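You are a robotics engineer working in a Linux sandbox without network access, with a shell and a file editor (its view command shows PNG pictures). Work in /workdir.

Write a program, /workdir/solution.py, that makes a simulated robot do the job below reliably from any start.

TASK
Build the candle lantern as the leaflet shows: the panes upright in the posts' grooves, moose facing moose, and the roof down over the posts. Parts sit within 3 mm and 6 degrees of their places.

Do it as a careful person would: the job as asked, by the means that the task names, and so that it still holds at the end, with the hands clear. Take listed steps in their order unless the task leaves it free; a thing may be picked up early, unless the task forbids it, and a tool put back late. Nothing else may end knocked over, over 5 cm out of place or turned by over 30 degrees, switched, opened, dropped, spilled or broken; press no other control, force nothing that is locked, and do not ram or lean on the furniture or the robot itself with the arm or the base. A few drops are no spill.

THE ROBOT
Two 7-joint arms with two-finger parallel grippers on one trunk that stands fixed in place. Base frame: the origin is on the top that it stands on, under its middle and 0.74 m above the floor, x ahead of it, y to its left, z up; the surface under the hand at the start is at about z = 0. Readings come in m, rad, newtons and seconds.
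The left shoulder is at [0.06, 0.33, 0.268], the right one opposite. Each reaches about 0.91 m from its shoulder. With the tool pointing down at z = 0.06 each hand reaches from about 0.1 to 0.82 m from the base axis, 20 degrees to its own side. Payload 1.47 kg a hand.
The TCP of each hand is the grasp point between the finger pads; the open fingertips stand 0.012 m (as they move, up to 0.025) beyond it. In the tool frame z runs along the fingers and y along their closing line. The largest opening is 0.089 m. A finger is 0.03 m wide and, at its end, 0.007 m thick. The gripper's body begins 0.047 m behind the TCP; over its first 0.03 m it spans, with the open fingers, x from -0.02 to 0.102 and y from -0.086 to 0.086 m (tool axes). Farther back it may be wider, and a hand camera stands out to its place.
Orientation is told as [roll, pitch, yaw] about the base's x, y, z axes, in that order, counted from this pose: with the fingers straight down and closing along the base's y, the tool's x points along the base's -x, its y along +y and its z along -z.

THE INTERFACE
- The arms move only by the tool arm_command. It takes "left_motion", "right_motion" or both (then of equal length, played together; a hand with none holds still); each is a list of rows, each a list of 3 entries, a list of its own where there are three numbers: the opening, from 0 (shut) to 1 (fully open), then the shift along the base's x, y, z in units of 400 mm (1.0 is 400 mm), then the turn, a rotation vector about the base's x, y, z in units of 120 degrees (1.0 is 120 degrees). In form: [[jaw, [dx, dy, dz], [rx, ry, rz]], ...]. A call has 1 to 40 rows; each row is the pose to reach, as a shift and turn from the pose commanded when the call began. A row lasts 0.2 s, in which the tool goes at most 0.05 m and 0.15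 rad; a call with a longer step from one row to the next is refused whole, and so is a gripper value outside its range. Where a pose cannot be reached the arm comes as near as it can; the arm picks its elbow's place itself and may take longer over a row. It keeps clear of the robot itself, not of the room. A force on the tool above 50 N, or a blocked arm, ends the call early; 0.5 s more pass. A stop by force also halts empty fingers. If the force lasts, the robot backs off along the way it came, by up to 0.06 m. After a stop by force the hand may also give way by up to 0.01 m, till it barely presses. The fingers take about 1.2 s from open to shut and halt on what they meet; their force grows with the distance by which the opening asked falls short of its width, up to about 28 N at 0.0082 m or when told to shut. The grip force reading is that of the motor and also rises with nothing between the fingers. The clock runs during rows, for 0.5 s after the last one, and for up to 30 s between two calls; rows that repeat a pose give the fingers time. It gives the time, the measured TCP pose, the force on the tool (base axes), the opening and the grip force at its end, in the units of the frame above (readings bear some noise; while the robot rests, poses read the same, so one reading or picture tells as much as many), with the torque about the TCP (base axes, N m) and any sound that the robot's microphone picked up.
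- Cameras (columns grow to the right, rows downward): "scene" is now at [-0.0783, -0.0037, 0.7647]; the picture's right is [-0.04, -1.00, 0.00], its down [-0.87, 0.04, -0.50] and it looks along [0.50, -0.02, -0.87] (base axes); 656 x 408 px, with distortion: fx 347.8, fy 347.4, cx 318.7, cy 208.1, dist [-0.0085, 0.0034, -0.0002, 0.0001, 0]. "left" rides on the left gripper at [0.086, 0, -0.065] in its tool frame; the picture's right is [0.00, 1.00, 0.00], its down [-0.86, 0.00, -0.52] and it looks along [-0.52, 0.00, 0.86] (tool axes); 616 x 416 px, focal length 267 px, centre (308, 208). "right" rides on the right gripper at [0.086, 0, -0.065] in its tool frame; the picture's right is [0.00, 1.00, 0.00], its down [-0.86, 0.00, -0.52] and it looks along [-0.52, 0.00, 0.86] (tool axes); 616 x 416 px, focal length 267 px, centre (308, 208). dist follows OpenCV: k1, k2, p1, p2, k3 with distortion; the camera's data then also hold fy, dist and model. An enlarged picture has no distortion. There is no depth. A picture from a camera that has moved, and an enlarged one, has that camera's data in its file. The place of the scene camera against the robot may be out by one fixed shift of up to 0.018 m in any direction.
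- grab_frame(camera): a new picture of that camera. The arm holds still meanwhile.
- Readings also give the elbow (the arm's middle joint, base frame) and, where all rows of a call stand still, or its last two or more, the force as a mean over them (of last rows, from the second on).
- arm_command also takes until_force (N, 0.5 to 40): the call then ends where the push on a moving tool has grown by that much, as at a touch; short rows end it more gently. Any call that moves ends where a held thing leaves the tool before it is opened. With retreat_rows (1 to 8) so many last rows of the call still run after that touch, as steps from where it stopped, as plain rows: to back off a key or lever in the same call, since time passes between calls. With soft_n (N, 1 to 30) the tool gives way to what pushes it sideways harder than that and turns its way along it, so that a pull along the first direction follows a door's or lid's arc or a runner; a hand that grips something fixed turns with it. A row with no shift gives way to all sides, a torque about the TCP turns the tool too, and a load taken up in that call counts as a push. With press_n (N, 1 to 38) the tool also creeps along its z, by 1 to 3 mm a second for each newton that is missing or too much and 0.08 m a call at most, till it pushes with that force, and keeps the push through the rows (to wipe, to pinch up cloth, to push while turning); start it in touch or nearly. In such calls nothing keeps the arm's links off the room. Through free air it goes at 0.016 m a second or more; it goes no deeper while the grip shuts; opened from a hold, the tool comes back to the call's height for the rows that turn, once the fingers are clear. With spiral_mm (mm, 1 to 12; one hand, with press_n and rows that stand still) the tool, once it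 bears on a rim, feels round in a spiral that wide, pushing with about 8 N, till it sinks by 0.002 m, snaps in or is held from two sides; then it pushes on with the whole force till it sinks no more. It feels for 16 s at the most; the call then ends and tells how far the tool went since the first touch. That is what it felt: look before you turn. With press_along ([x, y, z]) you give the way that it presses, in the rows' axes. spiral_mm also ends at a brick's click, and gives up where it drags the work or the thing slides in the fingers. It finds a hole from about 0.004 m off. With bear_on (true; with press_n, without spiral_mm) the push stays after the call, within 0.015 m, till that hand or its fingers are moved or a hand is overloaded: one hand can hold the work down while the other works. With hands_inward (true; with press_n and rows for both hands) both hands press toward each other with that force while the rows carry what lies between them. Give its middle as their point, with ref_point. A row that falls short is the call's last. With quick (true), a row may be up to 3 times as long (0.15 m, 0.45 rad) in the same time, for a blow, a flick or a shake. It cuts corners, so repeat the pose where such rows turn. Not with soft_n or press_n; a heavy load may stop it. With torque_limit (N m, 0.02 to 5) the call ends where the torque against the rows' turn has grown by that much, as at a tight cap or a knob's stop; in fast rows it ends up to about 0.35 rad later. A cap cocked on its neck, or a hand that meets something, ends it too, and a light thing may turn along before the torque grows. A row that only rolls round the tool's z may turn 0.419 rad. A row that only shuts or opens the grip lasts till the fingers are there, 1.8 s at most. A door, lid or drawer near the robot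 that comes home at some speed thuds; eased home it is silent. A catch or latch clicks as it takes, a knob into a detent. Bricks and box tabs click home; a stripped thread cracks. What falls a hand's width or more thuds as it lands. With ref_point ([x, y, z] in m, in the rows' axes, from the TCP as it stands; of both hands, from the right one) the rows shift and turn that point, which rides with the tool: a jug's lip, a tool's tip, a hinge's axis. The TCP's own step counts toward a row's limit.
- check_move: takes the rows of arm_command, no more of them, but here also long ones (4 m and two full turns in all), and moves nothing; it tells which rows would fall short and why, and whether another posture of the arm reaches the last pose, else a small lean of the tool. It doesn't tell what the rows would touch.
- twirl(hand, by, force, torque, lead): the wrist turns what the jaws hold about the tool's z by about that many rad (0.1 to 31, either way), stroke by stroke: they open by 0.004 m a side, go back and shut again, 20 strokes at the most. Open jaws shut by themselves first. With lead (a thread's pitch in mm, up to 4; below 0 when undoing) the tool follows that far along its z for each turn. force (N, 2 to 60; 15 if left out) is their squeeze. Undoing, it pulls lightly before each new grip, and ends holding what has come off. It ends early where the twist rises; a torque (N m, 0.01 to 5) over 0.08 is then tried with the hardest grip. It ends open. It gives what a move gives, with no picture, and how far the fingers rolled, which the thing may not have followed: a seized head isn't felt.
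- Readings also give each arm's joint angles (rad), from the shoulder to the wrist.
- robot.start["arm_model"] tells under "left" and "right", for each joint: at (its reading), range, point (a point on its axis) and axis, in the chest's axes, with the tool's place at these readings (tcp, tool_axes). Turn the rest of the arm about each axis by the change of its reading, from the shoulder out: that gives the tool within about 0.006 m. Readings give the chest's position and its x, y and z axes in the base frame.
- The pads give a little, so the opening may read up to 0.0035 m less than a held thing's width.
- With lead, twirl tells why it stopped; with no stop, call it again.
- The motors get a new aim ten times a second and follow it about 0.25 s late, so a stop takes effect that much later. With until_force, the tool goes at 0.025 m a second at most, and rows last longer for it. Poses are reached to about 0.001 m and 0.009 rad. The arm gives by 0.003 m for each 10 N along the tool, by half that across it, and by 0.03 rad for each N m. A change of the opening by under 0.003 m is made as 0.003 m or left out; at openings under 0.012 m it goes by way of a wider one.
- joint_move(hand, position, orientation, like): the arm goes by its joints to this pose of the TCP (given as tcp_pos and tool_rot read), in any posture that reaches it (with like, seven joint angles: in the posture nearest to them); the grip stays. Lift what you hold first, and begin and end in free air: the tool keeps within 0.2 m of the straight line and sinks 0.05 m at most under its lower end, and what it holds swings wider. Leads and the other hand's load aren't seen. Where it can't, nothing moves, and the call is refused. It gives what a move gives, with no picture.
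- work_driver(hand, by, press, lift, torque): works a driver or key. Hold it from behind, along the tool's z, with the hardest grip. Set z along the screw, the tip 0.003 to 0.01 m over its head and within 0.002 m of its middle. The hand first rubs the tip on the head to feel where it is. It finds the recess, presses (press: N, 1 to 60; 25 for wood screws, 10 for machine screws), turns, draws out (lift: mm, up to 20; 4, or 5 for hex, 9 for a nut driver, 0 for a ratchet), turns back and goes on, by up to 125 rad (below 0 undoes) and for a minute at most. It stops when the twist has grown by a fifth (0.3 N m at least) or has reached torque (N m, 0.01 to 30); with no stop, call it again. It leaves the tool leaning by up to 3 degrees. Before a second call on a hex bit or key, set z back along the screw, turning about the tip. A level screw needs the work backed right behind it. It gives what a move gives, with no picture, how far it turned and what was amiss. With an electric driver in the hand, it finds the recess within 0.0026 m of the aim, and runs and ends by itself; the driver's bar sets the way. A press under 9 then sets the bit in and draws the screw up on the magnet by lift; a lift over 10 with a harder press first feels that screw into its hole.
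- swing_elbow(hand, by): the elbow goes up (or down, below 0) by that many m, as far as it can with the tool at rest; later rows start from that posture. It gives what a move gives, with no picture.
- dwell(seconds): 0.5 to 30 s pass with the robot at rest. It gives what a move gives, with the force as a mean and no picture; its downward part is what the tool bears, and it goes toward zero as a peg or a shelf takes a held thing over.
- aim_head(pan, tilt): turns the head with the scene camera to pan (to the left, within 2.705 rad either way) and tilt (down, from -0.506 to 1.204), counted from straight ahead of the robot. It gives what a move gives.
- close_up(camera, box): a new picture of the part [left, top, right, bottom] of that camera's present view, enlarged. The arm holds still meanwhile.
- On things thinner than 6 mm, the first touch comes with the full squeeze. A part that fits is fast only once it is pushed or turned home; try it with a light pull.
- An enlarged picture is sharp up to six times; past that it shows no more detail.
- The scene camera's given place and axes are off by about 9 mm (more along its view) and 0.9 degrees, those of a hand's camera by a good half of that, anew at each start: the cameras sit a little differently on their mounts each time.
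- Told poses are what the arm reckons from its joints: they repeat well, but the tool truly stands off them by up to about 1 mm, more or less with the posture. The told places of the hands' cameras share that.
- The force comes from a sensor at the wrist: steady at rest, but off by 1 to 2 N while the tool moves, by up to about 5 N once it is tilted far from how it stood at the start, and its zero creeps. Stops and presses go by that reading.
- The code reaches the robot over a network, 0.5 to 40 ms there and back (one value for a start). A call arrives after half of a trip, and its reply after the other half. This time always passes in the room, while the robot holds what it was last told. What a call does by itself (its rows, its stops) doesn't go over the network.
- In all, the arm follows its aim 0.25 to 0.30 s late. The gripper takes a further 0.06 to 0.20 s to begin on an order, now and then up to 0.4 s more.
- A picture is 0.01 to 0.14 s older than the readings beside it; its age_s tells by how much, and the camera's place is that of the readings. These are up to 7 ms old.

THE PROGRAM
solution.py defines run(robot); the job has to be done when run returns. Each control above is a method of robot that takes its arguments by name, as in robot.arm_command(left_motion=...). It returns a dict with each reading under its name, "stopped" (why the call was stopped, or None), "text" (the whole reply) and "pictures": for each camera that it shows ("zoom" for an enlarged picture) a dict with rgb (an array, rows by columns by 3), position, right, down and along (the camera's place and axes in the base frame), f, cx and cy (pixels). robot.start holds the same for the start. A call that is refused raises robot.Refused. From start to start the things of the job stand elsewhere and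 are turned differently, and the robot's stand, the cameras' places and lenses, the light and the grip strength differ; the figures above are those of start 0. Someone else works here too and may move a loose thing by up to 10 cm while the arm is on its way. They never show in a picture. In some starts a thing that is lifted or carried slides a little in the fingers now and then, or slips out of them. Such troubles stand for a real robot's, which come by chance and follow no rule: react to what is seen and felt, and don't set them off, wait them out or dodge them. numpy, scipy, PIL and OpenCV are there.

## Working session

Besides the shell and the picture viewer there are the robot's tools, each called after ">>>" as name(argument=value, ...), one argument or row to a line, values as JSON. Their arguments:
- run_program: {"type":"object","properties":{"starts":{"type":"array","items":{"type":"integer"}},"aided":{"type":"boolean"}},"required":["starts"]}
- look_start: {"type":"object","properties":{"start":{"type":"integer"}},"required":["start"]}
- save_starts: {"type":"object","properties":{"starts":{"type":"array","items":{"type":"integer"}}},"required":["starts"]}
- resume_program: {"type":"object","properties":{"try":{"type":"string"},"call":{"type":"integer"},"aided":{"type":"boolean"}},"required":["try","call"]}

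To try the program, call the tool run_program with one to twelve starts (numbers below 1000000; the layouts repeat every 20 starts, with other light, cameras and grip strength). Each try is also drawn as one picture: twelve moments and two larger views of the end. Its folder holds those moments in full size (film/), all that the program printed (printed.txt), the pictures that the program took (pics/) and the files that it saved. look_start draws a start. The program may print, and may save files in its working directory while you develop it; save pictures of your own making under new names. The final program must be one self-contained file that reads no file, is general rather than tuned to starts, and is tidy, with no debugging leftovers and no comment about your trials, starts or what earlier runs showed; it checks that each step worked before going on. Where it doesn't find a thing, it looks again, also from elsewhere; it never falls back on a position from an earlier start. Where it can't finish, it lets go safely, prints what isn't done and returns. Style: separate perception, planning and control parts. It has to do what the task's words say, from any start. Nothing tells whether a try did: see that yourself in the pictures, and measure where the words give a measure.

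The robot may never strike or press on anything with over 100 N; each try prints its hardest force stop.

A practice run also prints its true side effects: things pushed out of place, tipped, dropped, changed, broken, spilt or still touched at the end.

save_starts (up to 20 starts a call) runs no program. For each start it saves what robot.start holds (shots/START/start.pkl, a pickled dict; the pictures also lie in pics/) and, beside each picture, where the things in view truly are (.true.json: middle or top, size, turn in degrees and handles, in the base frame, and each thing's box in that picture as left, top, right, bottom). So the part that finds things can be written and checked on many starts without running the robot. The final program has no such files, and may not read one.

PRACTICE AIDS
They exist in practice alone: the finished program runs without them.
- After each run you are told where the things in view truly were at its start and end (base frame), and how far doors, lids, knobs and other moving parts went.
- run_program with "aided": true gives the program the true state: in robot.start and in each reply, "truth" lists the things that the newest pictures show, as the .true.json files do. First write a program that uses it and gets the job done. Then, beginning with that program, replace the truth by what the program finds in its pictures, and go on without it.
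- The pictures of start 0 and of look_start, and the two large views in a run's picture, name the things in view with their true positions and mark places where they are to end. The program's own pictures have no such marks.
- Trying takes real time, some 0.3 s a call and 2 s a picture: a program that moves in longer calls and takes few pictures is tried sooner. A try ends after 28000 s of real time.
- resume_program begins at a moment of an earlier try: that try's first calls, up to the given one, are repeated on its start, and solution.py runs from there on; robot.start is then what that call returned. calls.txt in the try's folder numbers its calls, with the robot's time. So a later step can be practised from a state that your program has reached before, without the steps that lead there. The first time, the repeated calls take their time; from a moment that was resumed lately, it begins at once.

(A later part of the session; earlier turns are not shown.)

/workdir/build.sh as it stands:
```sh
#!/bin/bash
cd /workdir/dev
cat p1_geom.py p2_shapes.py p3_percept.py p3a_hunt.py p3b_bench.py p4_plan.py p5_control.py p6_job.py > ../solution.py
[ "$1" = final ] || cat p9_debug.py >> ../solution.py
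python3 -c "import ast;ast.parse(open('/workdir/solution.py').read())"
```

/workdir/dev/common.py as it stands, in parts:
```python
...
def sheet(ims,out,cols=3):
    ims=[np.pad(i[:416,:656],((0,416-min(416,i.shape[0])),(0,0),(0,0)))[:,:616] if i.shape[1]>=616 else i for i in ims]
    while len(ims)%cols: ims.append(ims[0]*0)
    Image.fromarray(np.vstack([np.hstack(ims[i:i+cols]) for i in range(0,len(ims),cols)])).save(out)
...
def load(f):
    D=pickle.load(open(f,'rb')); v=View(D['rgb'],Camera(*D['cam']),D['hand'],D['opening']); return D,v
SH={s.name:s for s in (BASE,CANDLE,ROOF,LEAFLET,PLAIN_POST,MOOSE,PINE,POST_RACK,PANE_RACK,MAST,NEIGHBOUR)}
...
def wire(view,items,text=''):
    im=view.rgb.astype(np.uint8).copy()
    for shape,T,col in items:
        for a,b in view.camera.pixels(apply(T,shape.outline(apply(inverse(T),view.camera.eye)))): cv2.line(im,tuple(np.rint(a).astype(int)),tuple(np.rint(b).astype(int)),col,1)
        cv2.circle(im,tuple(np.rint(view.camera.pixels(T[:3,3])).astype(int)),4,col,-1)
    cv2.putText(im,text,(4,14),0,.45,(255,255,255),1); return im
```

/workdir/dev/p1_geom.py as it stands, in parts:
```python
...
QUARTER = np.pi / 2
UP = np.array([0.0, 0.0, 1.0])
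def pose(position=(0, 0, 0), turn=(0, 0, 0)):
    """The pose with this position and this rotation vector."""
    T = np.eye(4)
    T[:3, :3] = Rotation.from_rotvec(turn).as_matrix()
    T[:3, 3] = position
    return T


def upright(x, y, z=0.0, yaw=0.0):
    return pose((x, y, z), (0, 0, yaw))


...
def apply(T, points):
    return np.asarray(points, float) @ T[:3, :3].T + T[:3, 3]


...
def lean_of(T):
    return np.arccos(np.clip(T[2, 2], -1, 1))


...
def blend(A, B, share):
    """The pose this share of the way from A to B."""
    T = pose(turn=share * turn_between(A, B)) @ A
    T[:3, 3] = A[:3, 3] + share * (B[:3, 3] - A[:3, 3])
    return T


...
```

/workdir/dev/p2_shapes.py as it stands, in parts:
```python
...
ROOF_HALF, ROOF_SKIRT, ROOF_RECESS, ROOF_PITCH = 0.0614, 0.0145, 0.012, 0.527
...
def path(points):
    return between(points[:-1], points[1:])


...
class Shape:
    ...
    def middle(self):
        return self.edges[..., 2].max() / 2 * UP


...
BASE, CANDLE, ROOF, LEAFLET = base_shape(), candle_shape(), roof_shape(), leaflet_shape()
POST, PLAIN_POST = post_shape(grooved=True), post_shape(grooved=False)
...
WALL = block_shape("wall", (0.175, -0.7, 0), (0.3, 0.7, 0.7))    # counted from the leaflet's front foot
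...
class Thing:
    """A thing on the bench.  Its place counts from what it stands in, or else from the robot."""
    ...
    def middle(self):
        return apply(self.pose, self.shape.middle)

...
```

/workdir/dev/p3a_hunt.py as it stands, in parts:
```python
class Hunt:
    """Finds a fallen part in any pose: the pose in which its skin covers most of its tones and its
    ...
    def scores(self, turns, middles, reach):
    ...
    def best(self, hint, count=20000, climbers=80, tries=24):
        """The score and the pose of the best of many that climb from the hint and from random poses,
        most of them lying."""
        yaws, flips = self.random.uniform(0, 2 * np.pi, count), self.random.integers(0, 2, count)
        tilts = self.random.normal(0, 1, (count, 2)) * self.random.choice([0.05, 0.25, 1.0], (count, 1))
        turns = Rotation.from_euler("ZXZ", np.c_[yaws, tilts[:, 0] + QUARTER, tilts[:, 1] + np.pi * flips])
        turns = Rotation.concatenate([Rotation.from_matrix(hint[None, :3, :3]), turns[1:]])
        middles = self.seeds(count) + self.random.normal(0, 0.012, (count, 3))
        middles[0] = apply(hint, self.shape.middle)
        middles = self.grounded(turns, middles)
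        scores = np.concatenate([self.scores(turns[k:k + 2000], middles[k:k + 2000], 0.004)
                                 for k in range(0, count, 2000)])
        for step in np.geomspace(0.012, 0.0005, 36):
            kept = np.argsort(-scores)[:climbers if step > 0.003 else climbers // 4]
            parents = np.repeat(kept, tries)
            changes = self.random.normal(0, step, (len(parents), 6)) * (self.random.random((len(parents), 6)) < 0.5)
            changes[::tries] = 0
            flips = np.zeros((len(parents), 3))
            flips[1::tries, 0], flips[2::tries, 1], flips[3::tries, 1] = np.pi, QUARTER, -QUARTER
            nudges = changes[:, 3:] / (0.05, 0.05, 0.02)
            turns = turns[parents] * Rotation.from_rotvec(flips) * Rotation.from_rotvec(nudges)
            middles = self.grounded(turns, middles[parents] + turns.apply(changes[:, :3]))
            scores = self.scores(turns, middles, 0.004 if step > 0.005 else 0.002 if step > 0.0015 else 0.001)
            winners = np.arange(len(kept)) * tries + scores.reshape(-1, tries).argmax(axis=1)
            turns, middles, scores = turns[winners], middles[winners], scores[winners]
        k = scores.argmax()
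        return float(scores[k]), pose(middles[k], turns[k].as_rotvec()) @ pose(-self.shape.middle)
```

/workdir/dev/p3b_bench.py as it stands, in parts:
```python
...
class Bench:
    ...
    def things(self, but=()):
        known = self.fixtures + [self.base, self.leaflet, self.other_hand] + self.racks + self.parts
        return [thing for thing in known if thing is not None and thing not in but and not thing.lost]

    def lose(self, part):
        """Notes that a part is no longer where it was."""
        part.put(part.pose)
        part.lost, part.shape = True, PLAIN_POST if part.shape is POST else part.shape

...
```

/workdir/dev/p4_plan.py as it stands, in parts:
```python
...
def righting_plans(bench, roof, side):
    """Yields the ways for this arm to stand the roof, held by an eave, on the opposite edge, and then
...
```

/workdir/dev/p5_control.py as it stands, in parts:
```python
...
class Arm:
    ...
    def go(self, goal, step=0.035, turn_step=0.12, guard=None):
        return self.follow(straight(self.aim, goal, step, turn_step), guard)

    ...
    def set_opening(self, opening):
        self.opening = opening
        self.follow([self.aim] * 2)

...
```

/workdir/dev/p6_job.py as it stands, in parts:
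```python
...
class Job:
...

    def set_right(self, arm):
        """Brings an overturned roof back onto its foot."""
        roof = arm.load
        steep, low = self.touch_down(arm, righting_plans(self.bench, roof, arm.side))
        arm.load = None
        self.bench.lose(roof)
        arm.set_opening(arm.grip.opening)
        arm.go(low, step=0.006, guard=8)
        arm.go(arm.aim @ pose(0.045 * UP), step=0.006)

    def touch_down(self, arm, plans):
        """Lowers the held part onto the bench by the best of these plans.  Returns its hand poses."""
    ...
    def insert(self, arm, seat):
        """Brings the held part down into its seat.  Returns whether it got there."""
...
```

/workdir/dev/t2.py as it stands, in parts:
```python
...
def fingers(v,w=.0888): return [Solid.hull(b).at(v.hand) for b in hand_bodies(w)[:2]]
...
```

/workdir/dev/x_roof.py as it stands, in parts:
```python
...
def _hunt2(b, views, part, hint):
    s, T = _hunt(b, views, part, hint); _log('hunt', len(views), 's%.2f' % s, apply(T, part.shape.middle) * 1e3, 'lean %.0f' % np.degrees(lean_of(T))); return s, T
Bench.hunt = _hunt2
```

```bash
cd /workdir; grep -n "hunt\|SEARCH\|searched\|INSPECT\|SETBACK\|plan " runs/035_start6/log.txt | tail -60 | cut -c1-170
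```

```text
693:1074 c491 INSPECT right patch of the bench  
696:1093 c497 hunt 3 s1.18 [ 216.91 -109.72   67.97] lean 49
697:1093 c497 searched False True [ 216.91 -109.72   67.97] lean 49
700:1104 c500 SETBACK no way to reach the roof
704:1105 c501 SEARCH roof
709:1106 c502 INSPECT right roof  
716:1122 c508 hunt 1 s1.04 [ 212.3  -109.22   72.53] lean 50
717:1122 c508 INSPECT right patch of the bench  
720:1141 c514 hunt 3 s1.19 [ 217.39 -109.87   67.65] lean 49
721:1141 c514 searched False True [ 217.39 -109.87   67.65] lean 49
724:1151 c517 SETBACK no way to reach the roof
728:1152 c518 SEARCH roof
733:1154 c519 INSPECT right roof  
740:1166 c525 hunt 1 s1.06 [ 213.25 -108.79   71.74] lean 49
741:1166 c525 INSPECT right patch of the bench  
744:1189 c531 hunt 3 s1.18 [ 217.5  -109.57   67.56] lean 49
745:1189 c531 searched False True [ 217.5  -109.57   67.56] lean 49
748:1199 c534 SETBACK no way to reach the roof
752:1200 c535 SEARCH roof
757:1202 c536 INSPECT right roof  
764:1217 c542 hunt 1 s1.05 [ 209.57 -109.95   73.8 ] lean 51
765:1217 c542 INSPECT right patch of the bench  
768:1235 c548 hunt 3 s1.19 [ 217.08 -109.86   67.61] lean 48
769:1235 c548 searched False True [ 217.08 -109.86   67.61] lean 48
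772:1246 c551 SETBACK no way to reach the roof
776:1247 c552 SEARCH roof
781:1248 c553 INSPECT right roof  
788:1264 c559 hunt 1 s1.05 [ 209.99 -108.79   73.9 ] lean 51
789:1264 c559 INSPECT right patch of the bench  
792:1286 c565 hunt 3 s1.17 [ 217.57 -109.8    67.28] lean 49
793:1286 c565 searched False True [ 217.57 -109.8    67.28] lean 49
796:1297 c568 SETBACK no way to reach the roof
800:1298 c569 SEARCH roof
805:1299 c570 INSPECT right roof  
812:1313 c576 hunt 1 s1.05 [ 210.22 -110.26   72.61] lean 50
813:1313 c576 INSPECT right patch of the bench  
816:1337 c582 hunt 3 s1.18 [ 216.92 -109.7    67.97] lean 49
817:1337 c582 searched False True [ 216.92 -109.7    67.97] lean 49
820:1348 c585 SETBACK no way to reach the roof
824:1349 c586 SEARCH roof
829:1351 c587 INSPECT right roof  
836:1363 c593 hunt 1 s1.06 [ 210.53 -110.1    72.71] lean 50
837:1363 c593 INSPECT right patch of the bench  
840:1383 c599 hunt 3 s1.20 [ 216.84 -110.13   68.29] lean 48
841:1383 c599 searched False True [ 216.84 -110.13   68.29] lean 48
844:1394 c602 SETBACK no way to reach the roof
848:1396 c603 SEARCH roof
853:1397 c604 INSPECT right roof  
860:1410 c610 hunt 1 s1.05 [ 210.61 -108.46   76.23] lean 51
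861:1410 c610 INSPECT right patch of the bench  
864:1430 c616 hunt 3 s1.19 [ 217.2  -109.9    67.76] lean 49
865:1430 c616 searched False True [ 217.2  -109.9    67.76] lean 49
868:1441 c619 SETBACK no way to reach the roof
872:1442 c620 SEARCH roof
877:1443 c621 INSPECT right roof  
884:1455 c627 hunt 1 s1.05 [ 208.95 -109.77   74.24] lean 53
885:1455 c627 INSPECT right patch of the bench  
888:1474 c633 hunt 3 s1.19 [ 216.99 -109.8    67.39] lean 49
889:1474 c633 searched False True [ 216.99 -109.8    67.39] lean 49
892:1485 c636 SETBACK no way to reach the roof
```

```bash
cd /workdir; grep -n "hunt\|searched\|SETBACK\|plan \|SET_RIGHT\|PUSH_CLEAR" runs/035_start13/log.txt | tail -90 | head -70 | cut -c1-170; grep -n "def fallen_part" -A28 dev/p3_percept.py;  grep -n "def resting_roof" -A22 dev/p3_percept.py
```

```text
684:1097 c495 plan 4.76 right PUSH/LAY [ 398.2 -145.1  106.2] y-45.5 r[-0.  0.] [ 490.7 -239.3  106.2] y-45.5 r[-0.  0.]
688:1102 c499 plan 10.34 right SIDE w0.016 [ 471.3 -183.5  100.7] y-15.0 r[-187.   50.]
698:1116 c507 SET_RIGHT right
700:1119 c508 plan 5.40 right PUSH/LAY [ 522.2 -324.5  119.2] y-120.3 r[-311. -531.] [ 448.4 -281.9   69.2] y-120.3 r[-311. -531.]
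718:1154 c521 hunt 1 s0.33 [ 552.38 -344.03   33.99] lean 174
722:1172 c527 hunt 3 s0.75 [ 555.01 -343.68   69.08] lean 48
723:1172 c527 searched False True [ 555.01 -343.68   69.08] lean 48
726:1184 c530 SETBACK no way to reach the roof
738:1199 c535 hunt 1 s0.22 [ 539.15 -345.16   37.69] lean 152
742:1223 c541 hunt 3 s0.71 [ 588.9  -359.     35.41] lean 131
743:1223 c541 searched False True [ 588.9  -359.     35.41] lean 131
746:1240 c545 plan 13.97 right PUSH/LAY [ 612.2 -285.2   89.1] y-30.4 r[ 115. -527.] [ 581.1 -350.1   89.1] y-30.4 r[ 115. -527.]
750:1251 c549 plan 13.81 right PUSH/LAY [ 611.7 -284.1   88.7] y-30.7 r[ 113. -528.] [ 580.3 -348.9   88.7] y-30.7 r[ 113. -528.]
752:1254 c551 PUSH_CLEAR right 
771:1282 c564 hunt 1 s0.25 [ 551.51 -397.28   37.4 ] lean 150
775:1303 c570 hunt 3 s0.72 [ 561.84 -412.     38.56] lean 131
776:1303 c570 searched False True [ 561.84 -412.     38.56] lean 131
779:1321 c574 plan 11.57 right PUSH/LAY [ 601.7 -345.1   95.9] y-42.2 r[   5. -540.] [ 558.  -402.3   95.9] y-42.2 r[   5. -540.]
783:1327 c577 SETBACK no way to reach the roof
799:1348 c587 hunt 1 s0.24 [ 545.54 -401.48   63.69] lean 29
803:1372 c593 hunt 3 s0.69 [ 562.28 -410.4    35.24] lean 132
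804:1372 c593 searched False True [ 562.28 -410.4    35.24] lean 132
807:1388 c597 plan 12.07 right PUSH/LAY [ 598.1 -341.5   88.5] y-40.4 r[  22. -539.] [ 556.2 -400.    88.5] y-40.4 r[  22. -539.]
811:1397 c601 plan 12.54 right PUSH/LAY [ 600.4 -342.9   86.8] y-40.4 r[  22. -539.] [ 576.  -377.1   86.8] y-40.4 r[  22. -539.]
813:1400 c603 PUSH_CLEAR right 
832:1426 c616 hunt 1 s0.29 [ 525.9  -427.61   63.49] lean 26
836:1444 c622 hunt 3 s0.85 [ 539.44 -438.92   35.25] lean 132
837:1444 c622 searched False True [ 539.44 -438.92   35.25] lean 132
840:1459 c626 plan 9.62 right PUSH/LAY [ 568.7 -499.9   44.1] y114.0 r[ 511. -173.] [ 548.3 -441.3   44.1] y114.0 r[ 511. -173.]
846:1470 c633 plan 8.94 right PUSH/LAY [ 568.3 -500.9   45.5] y113.4 r[ 509. -178.] [ 548.5 -442.1   45.5] y113.4 r[ 509. -178.]
848:1474 c635 PUSH_CLEAR right 
867:1500 c648 hunt 1 s0.34 [ 508.79 -381.09   67.49] lean 25
871:1518 c654 hunt 3 s0.91 [ 525.21 -396.05   36.8 ] lean 132
872:1518 c654 searched False True [ 525.21 -396.05   36.8 ] lean 132
875:1529 c657 SETBACK no way to reach the roof
890:1543 c665 hunt 1 s0.34 [ 508.66 -381.76   66.06] lean 27
894:1564 c671 hunt 3 s0.92 [ 525.57 -395.32   36.05] lean 132
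895:1564 c671 searched False True [ 525.57 -395.32   36.05] lean 132
898:1574 c675 plan 11.58 right SIDE w0.016 [ 538.8 -413.6  101.9] y46.1 r[264.  27.]
902:1580 c679 plan 11.01 right SIDE w0.016 [ 537.2 -413.4  101.9] y45.9 r[262.  23.]
912:1593 c687 SET_RIGHT right
914:1596 c688 plan 5.54 right PUSH/LAY [ 121.6 -131.4  122.7] y-114.3 r[147. 620.] [ 197.4 -175.2   70.6] y-114.3 r[147. 620.]
933:1634 c704 hunt 1 s0.93 [ 46.72 -99.64  43.43] lean 131
937:1652 c710 hunt 3 s1.23 [  49.16 -100.69   35.28] lean 132
938:1652 c710 searched False True [  49.16 -100.69   35.28] lean 132
941:1674 c714 plan 5.07 right PUSH/LAY [ 70.9 -11.2 108.7] y176.5 r[ 26. 434.] [ 66.6 -83.1 108.7] y176.5 r[ 26. 434.]
947:1694 c721 plan 5.07 right PUSH/LAY [ 70.7 -11.7 108.9] y176.6 r[ 26. 434.] [ 66.5 -83.6 108.9] y176.6 r[ 26. 434.]
949:1697 c723 PUSH_CLEAR right 
958:1714 c730 hunt 1 s0.90 [  41.83 -158.94   38.65] lean 132
963:1736 c737 hunt 3 s0.90 [  42.99 -159.36   35.55] lean 131
964:1736 c737 searched False True [  42.99 -159.36   35.55] lean 131
968:1750 c742 plan 11.06 right SIDE w0.016 [  24.4 -149.9  100.2] y63.1 r[ -84. -166.]
976:1757 c750 plan 14.14 right SIDE w0.016 [  19.6 -153.8   98.7] y-113.8 r[  61. -281.]
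987:1772 c759 SET_RIGHT right
989:1774 c760 plan 5.20 right PUSH/LAY [ 494.4 -269.   119. ] y174.4 r[ 575. -183.] [ 494.4 -354.8   70.7] y174.4 r[ 575. -183.]
1000:1798 c770 hunt 1 s0.58 [ 442.81 -195.96   62.56] lean 129
1004:1813 c776 hunt 3 s0.93 [ 469.42 -205.45   36.1 ] lean 132
1005:1813 c776 searched False True [ 469.42 -205.45   36.1 ] lean 132
1008:1835 c780 plan 4.63 right PUSH/LAY [ 402.5 -143.4  106.6] y133.0 r[-0.  0.] [ 492.5 -239.9  106.6] y133.0 r[-0.  0.]
1012:1839 c784 plan 10.29 right SIDE w0.016 [ 475.4 -184.6  101. ] y-17.2 r[-206.   64.]
1022:1854 c792 SET_RIGHT right
1024:1857 c793 plan 5.27 right PUSH/LAY [ 522.5 -325.4  118.7] y-120.1 r[-298. -523.] [ 448.8 -282.8   69.4] y-120.1 r[-298. -523.]
1042:1884 c806 hunt 1 s0.29 [ 550.14 -339.88   33.29] lean 176
1046:1899 c812 hunt 3 s0.65 [ 585.68 -359.77   38.16] lean 131
1047:1899 c812 searched False True [ 585.68 -359.77   38.16] lean 131
1050:1912 c815 SETBACK no way to reach the roof
1062:1923 c820 hunt 1 s0.29 [ 516.13 -321.11   66.75] lean 88
1066:1940 c826 hunt 3 s0.89 [ 553.09 -343.09   69.07] lean 49
1067:1940 c826 searched False True [ 553.09 -343.09   69.07] lean 49
1070:1953 c829 SETBACK no way to reach the roof
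347:def fallen_part(view, shape, guess, blockers):
348-    """The pose of a part that may lie any way, also end for end."""
349-    if shape in PANES:
350-        ways, spread = [guess], (0.005, 0.003, 0.005, 0.05, 0.08, 0.05)
351-    elif shape is ROOF:
352-        ways, spread = [guess], (0.008, 0.008, 0.008, 0.15, 0.15, 0.15)
353-    else:
354-        ways = [guess, guess @ pose(2 * shape.middle, (np.pi, 0, 0))]
355-        spread = (0.005, 0.005, shape.middle[2] / 4, 0.12, 0.12, shape.period / 2)
356-    fits = [EdgeFit(view, shape, T, spread, blockers, T @ pose(shape.middle)).best() for T in ways]
357-    return fits[0] if len(fits) == 1 else max(fits, key=lambda fit: fit.support + np.nan_to_num(
358-        edge_strength(view, shape.telltale, shape, fit.pose, blockers) - 0.4))
359-
360-
361-def resting_roof(view, guess, blockers):
362-    """The pose of the roof.  After a fall it may rest askew on a block or on the lantern."""
363-    level = upright(*guess[:2, 3], max(guess[2, 3], RACK_TOP / 2), yaw_of(guess))
364-    spread = (0.015, 0.015, 0.012, 0.3, 0.3, 0.12)
365-    askew = EdgeFit(view, ROOF, level, spread, blockers, shifted(level, 0.02 * UP)).best()
366-    flat = EdgeFit(view, ROOF, at_height(level, 0), on_bench(0.012, 0.08), blockers).best()
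367-    return askew if askew.pose[2, 3] > 0.005 and askew.support > flat.support + 0.1 else flat
368-
369-
370-def groove_turn(view, T, blockers):
371-    """The pose of a post turned so that its grooves face +x and +y, and how clear that is."""
372-    strengths = [edge_strength(view, groove_edges()[:3], PLAIN_POST, T @ turn, blockers) for turn in quarter_turns()]
373-    pairs = np.array(strengths) + np.roll(strengths, -1)
374-    if np.isnan(pairs).any():
375-        return T, 0.0
361:def resting_roof(view, guess, blockers):
362-    """The pose of the roof.  After a fall it may rest askew on a block or on the lantern."""
363-    level = upright(*guess[:2, 3], max(guess[2, 3], RACK_TOP / 2), yaw_of(guess))
364-    spread = (0.015, 0.015, 0.012, 0.3, 0.3, 0.12)
365-    askew = EdgeFit(view, ROOF, level, spread, blockers, shifted(level, 0.02 * UP)).best()
366-    flat = EdgeFit(view, ROOF, at_height(level, 0), on_bench(0.012, 0.08), blockers).best()
367-    return askew if askew.pose[2, 3] > 0.005 and askew.support > flat.support + 0.1 else flat
368-
369-
370-def groove_turn(view, T, blockers):
371-    """The pose of a post turned so that its grooves face +x and +y, and how clear that is."""
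372-    strengths = [edge_strength(view, groove_edges()[:3], PLAIN_POST, T @ turn, blockers) for turn in quarter_turns()]
373-    pairs = np.array(strengths) + np.roll(strengths, -1)
374-    if np.isnan(pairs).any():
375-        return T, 0.0
376-    order = np.argsort(-pairs)
377-    return T @ quarter_turns()[order[0]], float(pairs[order[0]] - pairs[order[1]])
378-
379-
380-def felt_pane(guess, touches):
381-    """The pose of a pane whose foot touched at these two points, all in the hand's frame, and
382-    whether it was level."""
383-    first, second = apply(inverse(guess), touches)
```

```bash
cd /workdir; cat runs/*/printed.txt | grep "slipped" | sort | uniq -c; ls -d runs/*_start* | wc -l; grep -l "lantern is built" runs/*/printed.txt | wc -l; grep -l "roof slipped" runs/*/printed.txt; grep -c slipped runs/0[12]*/printed.txt runs/03*/printed.txt | grep -v ":0" | tr '\n' ' '
```

```text
      4 Setback: the candle slipped out of the fingers
      2 Setback: the moose pane slipped out of the fingers
     10 Setback: the pine pane slipped out of the fingers
      7 Setback: the post slipped out of the fingers
     10 Setback: the roof slipped out of the fingers
      2 setback: the pine pane slipped out of the fingers
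179
75
runs/021_start80/printed.txt
runs/027_start23/printed.txt
runs/030_start902/printed.txt
runs/032_start7/printed.txt
runs/033_start9/printed.txt
runs/034_start7/printed.txt
runs/035_start4/printed.txt
runs/014_start26/printed.txt:1 runs/014_start27/printed.txt:1 runs/019_start49/printed.txt:1 runs/021_start80/printed.txt:1 runs/024_start3/printed.txt:1 runs/026_start7/printed.txt:3 runs/026_start8/printed.txt:1 runs/026_start9/printed.txt:2 runs/027_start21/printed.txt:3 runs/027_start23/printed.txt:2 runs/027_start4/printed.txt:1 runs/027_start7/printed.txt:1 runs/029_start19/printed.txt:1 runs/030_start271829/printed.txt:1 runs/030_start8765/printed.txt:1 runs/030_start902/printed.txt:1 runs/032_start7/printed.txt:1 runs/033_start0/printed.txt:2 runs/033_start9/printed.txt:2 runs/034_start13/printed.txt:3 runs/034_start7/printed.txt:3 runs/035_start4/printed.txt:1 runs/035_start7/printed.txt:1 
```

```bash
cd /workdir; ls runs/035_start6/pics | tail -12; sed -n 684,700p runs/035_start6/log.txt | cut -c1-200; grep -n "ROOF" dev/p2_shapes.py; sed -n '/^def roof/,/^$/p' dev/p2_shapes.py
```

```text
687_zoom.json
687_zoom.png
690_zoom.json
690_zoom.png
693_zoom.json
693_zoom.png
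696_zoom.json
696_zoom.png
697_scene.json
697_scene.png
698_zoom.json
698_zoom.png
1062 c485    fit v87 roof s0.41 n106 [430.5 -28.3 137. ] y79.7 r[-0.  0.] d [-10.2   1.4   0. ] [   0.    0. -130.]
1062 c485 INSPECT right roof  
1065 c487   r 15  t718.5 [ 266.7 -113.7  193.9] [0.002, -0.002, -2.337] F [0.3, -0.3, 0.1] w 0.0887 e0.40  
1067 c488    fit v88 roof s0.54 n309 [ 226.  -142.4   -5. ] y28.8 r[-298. -141.] d [-21.4  10.7 -18.1] [-335.   24.  -16.]
1067 c488    fit v88 roof s0.49 n299 [ 236.9 -137.9    0. ] y29.4 r[-0.  0.] d [-10.1   2.6   0. ] [ 0.  0. -9.]
1069 c490   r 9  t721.6 [ 276.2 -142.3  195.3] [0.0, 0.0, 2.899] F [0.4, 0.3, 0.3] w 0.0887 e0.44  
1071 c491    fit v89 roof s0.44 n275 [ 228.  -131.6    6.5] y29.2 r[-385. -192.] d [-14.2  21.   -7.5] [-445.   25.   -9.]
1071 c491    fit v89 roof s0.53 n318 [ 236.  -140.5    0. ] y28.6 r[-0.  0.] d [-12.3   0.8   0. ] [  0.   0. -24.]
1074 c491 hunt 1 s1.06 [ 210.86 -110.24   72.02] lean 50
1074 c491 INSPECT right patch of the bench  
1079 c493   r 10  t728.1 [228.  -85.9 194.7] [-0.002, -0.002, -2.173] F [0.3, 0.1, 0.3] w 0.0887 e0.41  
1082 c496   r 9  t730.6 [ 240.7 -112.5  195.4] [0.0, 0.002, 3.067] F [-0.3, 0.4, 0.3] w 0.0887 e0.44  
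1093 c497 hunt 3 s1.18 [ 216.91 -109.72   67.97] lean 49
1093 c497 searched False True [ 216.91 -109.72   67.97] lean 49
1102 c499   r 15  t744.0 [ 239.7 -539.2  399.9] [-0.001, 0.0, -2.199] F [0.1, 0.2, 0.5] w 0.0887 e0.32  
1103 c500 TAKE 
1104 c500 SETBACK no way to reach the roof
15:ROOF_HALF, ROOF_SKIRT, ROOF_RECESS, ROOF_PITCH = 0.0614, 0.0145, 0.012, 0.527
210:    foot, eaves, ridge = square(ROOF_HALF, 0), square(ROOF_HALF, ROOF_SKIRT), square(0.020, 0.0386)
216:    skin = mantle(("rust",), foot, 0, ROOF_SKIRT) + mantle(("rust",), circle(0.016, 0, 8), 0.04, 0.064)
217:    for point in patch(0.9 * ROOF_HALF, 0, count=10):
218:        area, out = (ROOF_HALF / 5) ** 2, np.abs(point).max()
219:        facing = UP + np.tan(ROOF_PITCH) * np.sign(point) * (np.abs(point) == out)
220:        height = ROOF_SKIRT + np.tan(ROOF_PITCH) * (ROOF_HALF - out)
222:    return Shape("roof", np.concatenate(edges + [loop(square(ROOF_HALF - 0.004, 0))]),
253:BASE, CANDLE, ROOF, LEAFLET = base_shape(), candle_shape(), roof_shape(), leaflet_shape()
274:         MOOSE: PANE_SEATS, PINE: PANE_SEATS, ROOF: [upright(0, 0, POST_TOP - ROOF_RECESS)]}
275:LEAFLET_STEPS = ((CANDLE,), (POST, PLAIN_POST), (MOOSE,), (PINE,), (ROOF,))
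def roof_shape():
    foot, eaves, ridge = square(ROOF_HALF, 0), square(ROOF_HALF, ROOF_SKIRT), square(0.020, 0.0386)
    cap = circle(0.0187, 0.064)
    edges = [loop(foot), loop(eaves), between(foot, eaves), between(eaves, ridge), loop(cap)]
    chimney = np.vstack([circle(0.016, 0.03), cap, [(0, 0, 0.070)]])
    colours = [("copper", 1.0, np.vstack([fence(0.052, 0.02), fence(0.03, 0.033)])),
               ("copper", -0.8, fence(0.080, 0.01))]
    skin = mantle(("rust",), foot, 0, ROOF_SKIRT) + mantle(("rust",), circle(0.016, 0, 8), 0.04, 0.064)
    for point in patch(0.9 * ROOF_HALF, 0, count=10):
        area, out = (ROOF_HALF / 5) ** 2, np.abs(point).max()
        facing = UP + np.tan(ROOF_PITCH) * np.sign(point) * (np.abs(point) == out)
        height = ROOF_SKIRT + np.tan(ROOF_PITCH) * (ROOF_HALF - out)
        skin += [(("rust",), point, -area * UP), (("rust",), point + height * UP, area * facing)]
    return Shape("roof", np.concatenate(edges + [loop(square(ROOF_HALF - 0.004, 0))]),
                 [Solid.hull(np.vstack([foot, eaves, ridge])), Solid.hull(chimney)], [], colours, QUARTER, skin,
                 np.concatenate(edges[:4] + [loop(cap[::3])]))
```

```bash
cd /workdir; sed -n 684,712p runs/035_start13/log.txt | cut -c1-220; echo; grep -n "SET_RIGHT" -A12 runs/035_start13/log.txt | head -16 | cut -c1-220
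```

```text
1097 c495 plan 4.76 right PUSH/LAY [ 398.2 -145.1  106.2] y-45.5 r[-0.  0.] [ 490.7 -239.3  106.2] y-45.5 r[-0.  0.]
1097 c495 INSPECT right roof  
1100 c497   r 13  t762.0 [ 439.5 -207.8  194.7] [0.0, 0.0, -0.791] F [0.5, 0.3, -0.2] w 0.0601 e0.53  
1101 c498    fit v85 roof s0.67 n301 [ 459.6 -227.4   57.4] y-15.4 r[-725.  194.] d [-1.1 -1.1  0.1] [ 2. -7.  2.]
1102 c499 plan 10.34 right SIDE w0.016 [ 471.3 -183.5  100.7] y-15.0 r[-187.   50.]
1105 c501   r 8  t765.8 [ 474.2 -173.2  154.8] [-0.192, -0.002, -0.264] F [0.7, 0.2, -0.3] w 0.0601 e0.53  
1106 c502   r 10 g4 t768.4 [ 472.1 -182.9  106.3] [-0.192, -0.002, -0.264] F [0.6, 0.4, -0.4] w 0.0601 e0.52  
1108 c503   r 10 g3 t770.9 [ 471.5 -183.8   96.7] [-0.192, -0.002, -0.264] F [0.5, 0.3, -0.2] w 0.0601 e0.52  
1110 c504   r 2  t772.9 [ 471.6 -183.9   97.1] [-0.201, -0.003, -0.263] F [0.9, -0.2, 1.4] w 0.0143 e0.52  
1112 c505   r 5  t774.4 [ 470.4 -184.2  121.8] [-0.199, 0.005, -0.262] F [0.4, 0.1, -2.2] w 0.0143 e0.53  
1115 c506   r 7  t776.4 [ 470.7 -184.2  225.4] [-0.195, 0.001, -0.262] F [0.2, 0.1, -2.1] w 0.0143 e0.54  
1115 c507    TRUE in hand copper roof [  2.07  -5.07 -66.64] tilt 129 yaw -90
1116 c507    fit v86 roof s0.76 n244 [ 459.4 -225.7  185.3] y74.8 r[-749.  196.] d [2.1 0.2 1.4] [  2.  29. -11.]
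1116 c507 LAY_DOWN right 
1116 c507 SET_RIGHT right
1116 c507 TOUCH_DOWN right 
1119 c508 plan 5.40 right PUSH/LAY [ 522.2 -324.5  119.2] y-120.3 r[-311. -531.] [ 448.4 -281.9   69.2] y-120.3 r[-311. -531.]
1127 c510   r 26  t783.9 [ 521.8 -325.2  164.2] [0.664, 0.0, -2.094] F [0.1, 0.5, -2.0] w 0.0143 e0.45  
1132 c511   r 18 g3 t787.8 [ 522.8 -324.2  121.3] [0.662, 0.0, -2.101] F [0.2, 0.6, -0.1] w 0.0143 e0.45 STOP stopped in row 17 (right hand): the force on the tool changed by as much as was asked; the commanded pose now 
1134 c512   r 2  t789.5 [ 522.8 -324.4  121.2] [0.662, 0.0, -2.101] F [0.1, 0.3, -0.5] w 0.0596 e0.45  
1138 c513   r 17 g8 t794.1 [ 448.  -282.    69.9] [0.662, -0.002, -2.101] F [0.4, 0.3, -0.4] w 0.0596 e0.45  
1139 c514   r 8  t796.2 [ 423.7 -267.9  104.6] [0.662, -0.002, -2.103] F [0.3, 0.2, -0.2] w 0.0601 e0.43  
1139 c514 TAKE_STOCK
1142 c516   r 16  t800.0 [ 239.6 -540.1  400.1] [0.002, 0.007, -2.196] F [0.7, 0.3, -0.3] w 0.0601 e0.53  
1143 c517    fit v87 base s0.80 n298 [288.4  33.3   0. ] y81.4 r[-0.  0.] d [ 1.9 -3.   0. ] [ 0.  0. 90.]
1143 c517 FETCH 
1143 c517 SEARCH roof
1144 c518    fit v88 roof s0.54 n76 [ 581.7 -357.1    0. ] y68.7 r[-0.  0.] d [-0.  -8.3  0. ] [ 0.  0. -0.]
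1144 c518    fit v88 roof s0.57 n65 [ 590.9 -363.3    0. ] y61.9 r[-0.  0.] d [-7.4  7.7  0. ] [  0.   0. -40.]

588: 866 c408 SET_RIGHT left
589- 866 c408 TOUCH_DOWN left 
590- 869 c409 plan 6.36 left PUSH/LAY [175.2 -99.3 118.9] y-124.0 r[461. 428.] [ 248.9 -141.9   69.3] y-124.0 r[461. 428.]
591- 875 c411   l 22  t592.8 [175.3 -99.7 163.6] [-0.66, 0.177, -2.168] F [-0.7, -0.2, 0.2] w 0.0161 e0.49  
592- 879 c412   l 18 g3 t596.7 [175.2 -99.3 121.6] [-0.661, 0.176, -2.168] F [-0.8, 0.1, 2.5] w 0.0161 e0.48 STOP stopped in row 17 (left hand): the force on the tool changed by as much as was asked; the commanded pose n
593- 881 c413   l 2  t598.4 [175.2 -99.3 121.6] [-0.663, 0.176, -2.167] F [-0.7, 0.1, 2.2] w 0.0605 e0.48  
594- 887 c414   l 17 g8 t603.0 [ 249.3 -141.8   69.2] [-0.663, 0.185, -2.161] F [-0.3, -0.2, 1.7] w 0.0605 e0.41  
595- 889 c415   l 8  t605.2 [ 268.  -162.3  104.2] [-0.663, 0.187, -2.161] F [-0.4, -0.3, 2.1] w 0.0605 e0.38  
596- 889 c415 TAKE_STOCK
597- 894 c417   l 28  t611.6 [239.8 540.2 399.5] [0.003, 0.002, 2.208] F [-0.3, -0.1, 0.4] w 0.0605 e0.42  
598- 895 c418    fit v73 base s0.82 n298 [288.3  32.6   0. ] y80.7 r[-0.  0.] d [ 1.2 -3.1  0. ] [ 0.  0. 77.]
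599- 895 c418 FETCH 
600- 895 c418 SEARCH roof
--
661:1019 c471 SET_RIGHT right
662-1019 c471 TOUCH_DOWN right 
```

```bash
cd /workdir; cat > dev/t29.py <<'E'
exec(open('dev/common.py').read())
SH.update({'wall':WALL}); SH['post']=POST
E=pickle.load(open('runs/035_start6/end.pkl','rb')); things=[Thing(SH[n],T) for n,T in E['things'] if n not in('mast','roof')]
vs=[load(f'runs/035_start6/v{n:03d}_1.pkl')[1] for n in (87,88,89)]
rng=np.random.default_rng(0); T=upright(2,2); ims=[]
H=Hunt(vs,ROOF,things,rng)
def sc(T): return H.scores(Rotation.from_matrix(T[None,:3,:3]),apply(T,ROOF.middle)[None],0.001)
s,T=H.best(T); print(s,apply(T,ROOF.middle),np.degrees(lean_of(T)))
for h in (0,0.007,0.0145):
    U=T@pose((0,0,h),(np.pi,0,0))@pose((0,0,-h)); print(h,sc(U),apply(U,ROOF.middle))
    s2,U=H.best(U); print(s2,apply(U,ROOF.middle),np.degrees(lean_of(U)))
U=T@pose((0,0,.007),(np.pi,0,0))@pose((0,0,-.007))
for v in vs: ims.append(wire(v,[(ROOF,T,(255,0,0)),(ROOF,U,(0,255,0))]))
sheet(ims,'m1.png')
E
python3 dev/t29.py
```

```text
1.0123000816272862 [ 0.235 -0.143  0.036] 130.97881416468678
0 [0.493] [ 0.212 -0.1    0.078]
1.0143207531880847 [ 0.235 -0.142  0.036] 131.2689203025148
0.007 [0.927] [ 0.217 -0.109  0.069]
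1.0141481528121092 [ 0.235 -0.142  0.036] 131.18489412864028
0.0145 [0.659] [ 0.222 -0.119  0.059]
1.0133419627010316 [ 0.235 -0.142  0.036] 131.1436591074304
```

View /workdir/m1.png

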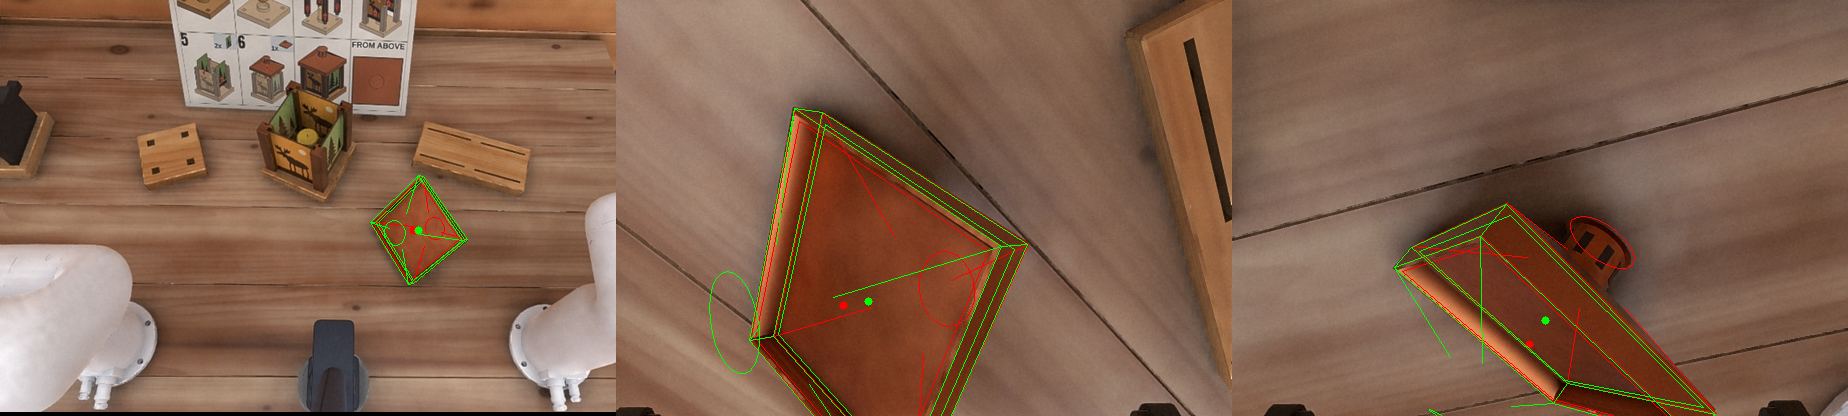

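```bash
cd /workdir; python3 - <<'E'
import sys; sys.path.insert(0,'/workdir'); from ed import *
sub('p3a_hunt.py','''            changes[::tries] = 0
            flips = np.zeros((len(parents), 3))
            flips[1::tries, 0], flips[2::tries, 1], flips[3::tries, 1] = np.pi, QUARTER, -QUARTER
''','''            changes[::tries] = changes[4::tries] = 0
            flips = np.zeros((len(parents), 3))
            flips[1::tries, 0], flips[2::tries, 1], flips[3::tries, 1] = np.pi, QUARTER, -QUARTER
            flips[4::tries, 0], changes[4::tries, 2] = np.pi, 2 * self.shape.middle[2] - ROOF_SKIRT    # about the foot
''')
cut('p6_job.py','    def set_right(self, arm):','        arm.go(arm.aim @ pose(0.045 * UP)','''    def set_right(self, arm):
        """Stands an overturned roof on an edge, and leads it down onto its foot between loose fingers."""
        roof = arm.load
        steep, low = self.touch_down(arm, righting_plans(self.bench, roof, arm.side))
        arm.load = None
        self.bench.lose(roof)
        for opening, hand in ((2 * arm.grip.width, blend(steep, low, 0.45)), (arm.grip.opening, low)):
            arm.set_opening(opening)
            arm.go(hand, step=0.006, guard=8)
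''')
s=open('/workdir/dev/x_roof.py').read()
s=s.replace("np.degrees(lean_of(T))); return s, T","np.degrees(lean_of(T)))\n    _pickle.dump(dict(views=[dict(rgb=v.rgb.astype(np.uint8), cam=(v.camera.pose, v.camera.f, v.camera.centre, v.camera.size), hand=v.hand, opening=v.opening) for v in views], known=[(t.shape.name, t.pose) for t in b.things()], name=part.shape.name, pose=T, score=s), open('hunt%03d.pkl' % _CALLS[0], 'wb'))\n    return s, T")
open('/workdir/dev/x_roof.py','w').write(s)
E
grep -n "no way to reach\|plan \|searched\|PUSH_CLEAR\|SET_RIGHT" runs/035_start4/log.txt | tail -42 | cut -c1-170; grep -n "no way to reach\|plan \|searched\|PUSH_CLEAR\|SET_RIGHT" runs/035_start1/log.txt | tail -48 | head -34| cut -c1-170
```

```text
564: 764 c381 plan 0.82 right  [ 312.4 -144.4   79.5] y-177.9 r[ -29. -178.] [357.4  17.1 191. ] y-179.0 r[-0.  0.]
595: 828 c408 searched False True [247.29 157.25  52.23] lean 110
598: 858 c412 plan 3.78 left PUSH/LAY [272.2 212.2  71.5] y-114.5 r[-0.  0.] [217.4  92.1  71.5] y-114.5 r[-0.  0.]
602: 864 c416 plan 9.33 left SIDE w0.016 [245.4 154.4 120.6] y155.5 r[140. -64.]
612: 878 c424 SET_RIGHT left
614: 883 c425 plan 5.20 left PUSH/LAY [160.8 148.5 120.3] y179.9 r[593.   1.] [160.8  62.5  69.7] y179.9 r[593.   1.]
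642: 939 c449 searched False True [162.14 192.24  67.67] lean 47
645: 965 c453 plan 3.91 left PUSH/LAY [199.3 136.2  66.8] y-145.2 r[282. 196.] [158.3 195.3  66.8] y-145.2 r[282. 196.]
674:1018 c477 searched False True [162.36 191.97  67.76] lean 48
677:1049 c481 plan 3.94 left PUSH/LAY [199.7 136.2  66.6] y-144.9 r[280. 197.] [158.3 195.1  66.6] y-144.9 r[280. 197.]
706:1100 c505 searched False True [162.22 192.25  67.97] lean 48
709:1130 c509 plan 3.96 left PUSH/LAY [199.2 136.3  66.7] y-145.4 r[282. 195.] [158.4 195.6  66.7] y-145.4 r[282. 195.]
738:1179 c533 searched False True [162.16 192.58  67.59] lean 48
741:1205 c537 plan 4.15 left PUSH/LAY [201.2 138.9  67.7] y-144.4 r[279. 199.] [159.4 197.4  67.7] y-144.4 r[279. 199.]
745:1227 c541 plan 3.97 left PUSH/LAY [198.6 136.5  66. ] y-145.2 r[281. 196.] [157.5 195.6  66. ] y-145.2 r[281. 196.]
747:1230 c543 PUSH_CLEAR left 
773:1289 c564 searched False True [160.43 194.24  68.11] lean 48
776:1316 c568 plan 4.20 left PUSH/LAY [197.8 139.   72.4] y-145.4 r[282. 195.] [156.9 198.3  72.4] y-145.4 r[282. 195.]
780:1342 c572 plan 4.36 left PUSH/LAY [196.9 140.6  61.8] y35.9 r[278. 201.] [154.7 198.9  61.8] y35.9 r[278. 201.]
782:1346 c574 PUSH_CLEAR left 
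808:1402 c595 searched False True [156.63 201.61  68.04] lean 48
811:1430 c599 plan 4.39 left PUSH/LAY [196.2 147.5  66.8] y37.3 r[273. 208.] [152.7 204.8  66.8] y37.3 r[273. 208.]
817:1452 c606 plan 4.63 left PUSH/LAY [197.4 150.   66.6] y38.2 r[269. 212.] [152.9 206.5  66.6] y38.2 r[269. 212.]
819:1458 c608 PUSH_CLEAR left 
844:1507 c629 searched False True [155.61 205.9   67.78] lean 48
847:1532 c633 plan 4.73 left PUSH/LAY [197.2 153.9  71.9] y39.4 r[265. 217.] [151.6 209.5  71.9] y39.4 r[265. 217.]
853:1554 c640 plan 4.73 left PUSH/LAY [246.6 222.2  50.7] y99.9 r[-59. 338.] [175.6 209.9  50.7] y99.9 r[-59. 338.]
855:1558 c642 PUSH_CLEAR left 
882:1612 c663 searched False True [ 96.44 200.52  67.36] lean 48
885:1622 c666 SETBACK no way to reach the roof
907:1655 c680 searched False True [ 96.62 237.86  35.15] lean 131
910:1665 c683 SETBACK no way to reach the roof
933:1702 c699 searched False True [ 96.35 237.27  35.3 ] lean 132
936:1713 c702 SETBACK no way to reach the roof
959:1750 c718 searched False True [ 96.14 200.4   67.23] lean 48
962:1760 c721 SETBACK no way to reach the roof
985:1794 c737 searched False True [ 96.14 200.39  67.25] lean 48
988:1804 c740 SETBACK no way to reach the roof
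1012:1839 c756 searched False True [ 96.41 237.47  35.17] lean 131
1015:1848 c759 SETBACK no way to reach the roof
1038:1881 c775 searched False True [ 96.15 200.44  67.16] lean 48
1041:1891 c778 SETBACK no way to reach the roof
543: 795 c366 plan 10.52 right SIDE w0.016 [525.6  36.  100.5] y-32.5 r[-162.  103.]
553: 809 c374 SET_RIGHT right
555: 816 c375 plan 5.24 right PUSH/LAY [ 262.5 -222.5  122.2] y-148.9 r[-519. -315.] [ 218.9 -146.9   70.6] y-148.9 r[-519. -315.]
581: 871 c397 searched False True [ 299.21 -285.67   35.36] lean 132
584: 904 c401 plan 1.93 right PUSH/LAY [ 391.  -288.   105.2] y-95.9 r[-0.  0.] [ 319.4 -280.6  105.2] y-95.9 r[-0.  0.]
588: 908 c405 plan 9.58 right SIDE w0.016 [ 308.2 -307.5   97.3] y-155.6 r[196.  89.]
598: 922 c413 SET_RIGHT right
600: 930 c414 plan 4.91 right PUSH/LAY [ 262.9 -223.3  121.9] y-148.9 r[-493. -295.] [ 219.2 -147.6   71.1] y-148.9 r[-493. -295.]
617: 957 c427 searched False False [ 250.29 -199.61   32.  ] lean 0
620: 962 c431 plan 0.08 right  [ 250.3 -199.6   66. ] y-150.6 r[-0.  0.] [358.7  37.1 191. ] y-89.7 r[-0.  0.]
625: 967 c435 plan 0.08 right  [ 250.3 -199.5   66. ] y-150.6 r[-0.  0.] [358.7  37.1 191. ] y-89.7 r[-0.  0.]
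658:1032 c460 searched False True [491.5  116.5   38.79] lean 143
661:1044 c464 plan 14.42 left PUSH/LAY [413.9 189.7  50.7] y-154.3 r[-309. -149.] [436.4 142.8  50.7] y-154.3 r[-309. -149.]
665:1053 c468 plan 14.15 left PUSH/LAY [412.6 190.9  50.7] y-154.0 r[-308. -151.] [435.5 144.1  50.7] y-154.0 r[-308. -151.]
667:1055 c470 PUSH_CLEAR left 
696:1105 c489 searched False True [489.79 115.27  37.42] lean 142
699:1118 c493 plan 10.37 left PUSH/LAY [549.7 202.9  82.9] y62.9 r[-0.  0.] [521.5 147.7  82.9] y62.9 r[-0.  0.]
703:1127 c497 plan 12.73 left PUSH/LAY [413.4 184.9  52.9] y125.8 r[-536.   65.] [440.1 140.3  52.9] y125.8 r[-536.   65.]
705:1131 c499 PUSH_CLEAR left 
732:1180 c518 searched False True [489.49 115.79  37.2 ] lean 142
735:1193 c522 plan 10.38 left PUSH/LAY [549.5 203.2  83. ] y63.1 r[-0.  0.] [521.4 147.9  83. ] y63.1 r[-0.  0.]
739:1202 c526 plan 10.37 left PUSH/LAY [549.  203.2  82.1] y62.7 r[-0.  0.] [520.5 148.1  82.1] y62.7 r[-0.  0.]
741:1205 c528 PUSH_CLEAR left 
766:1257 c547 searched False True [499.85  24.98  68.02] lean 49
769:1275 c551 plan 10.44 left PUSH/LAY [526.4 108.4 104.9] y72.3 r[-0.  0.] [486.2 -17.4 104.9] y72.3 r[-0.  0.]
797:1330 c573 searched False True [498.44  25.68  68.93] lean 50
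800:1347 c577 plan 10.55 left PUSH/LAY [526.7 107.6 107. ] y71.3 r[-0.  0.] [484.4 -17.4 107. ] y71.3 r[-0.  0.]
828:1396 c599 searched False True [508.41  62.05  35.31] lean 132
831:1411 c602 SETBACK no way to reach the roof
852:1446 c616 searched False True [508.1   62.36  36.18] lean 131
855:1458 c620 plan 9.82 left SIDE w0.016 [510.7  84.4 102.2] y162.6 r[-238. -106.]
859:1465 c624 plan 9.93 left SIDE w0.016 [511.8  83.6 102.9] y162.9 r[-242. -105.]
869:1479 c632 SET_RIGHT left
871:1485 c633 plan 5.64 left PUSH/LAY [156.9 147.4 121.8] y173.8 r[ 613. -177.] [156.9  60.6  69.9] y173.8 r[ 613. -177.]
```

```bash
cd /workdir; ./build.sh; echo "_SEED = 2; _MODES=['rack','lantern','lantern']" >> solution.py; cat dev/x_roof.py >> solution.py; python3 -c "import ast;ast.parse(open('solution.py').read())"; python3 dev/t27.py | grep -v "views 1"
```

```text
0 views 2 score 0.47 mid [ 243. -354.   36.] lean 130 true (242, -353, 33, 132) (7s)
   fit 0.83 [ 240. -356.   39.] lean 133
2 views 2 score 0.93 mid [370.  96.  35.] lean 131 true (371, 97, 33, 132) (7s)
   fit 0.77 [371.  95.  37.] lean 131
4 views 2 score 0.75 mid [289. 138.  58.] lean 125 true (289, 141, 56, 126) (7s)
   fit 0.88 [287. 139.  57.] lean 126
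5 views 2 score 0.22 mid [504.  23.  71.] lean 101 true (504, 20, 58, 98) (7s)
   fit 0.78 [500.  23.  65.] lean 102
13 views 2 score 0.95 mid [ 118. -199.   35.] lean 132 true (120, -199, 33, 132) (7s)
   fit 0.81 [ 118. -200.   35.] lean 131
16 views 2 score 0.26 mid [518. 250.  37.] lean 146 true (513, 249, 34, 143) (8s)
   fit 0.62 [516. 251.  32.] lean 144
```

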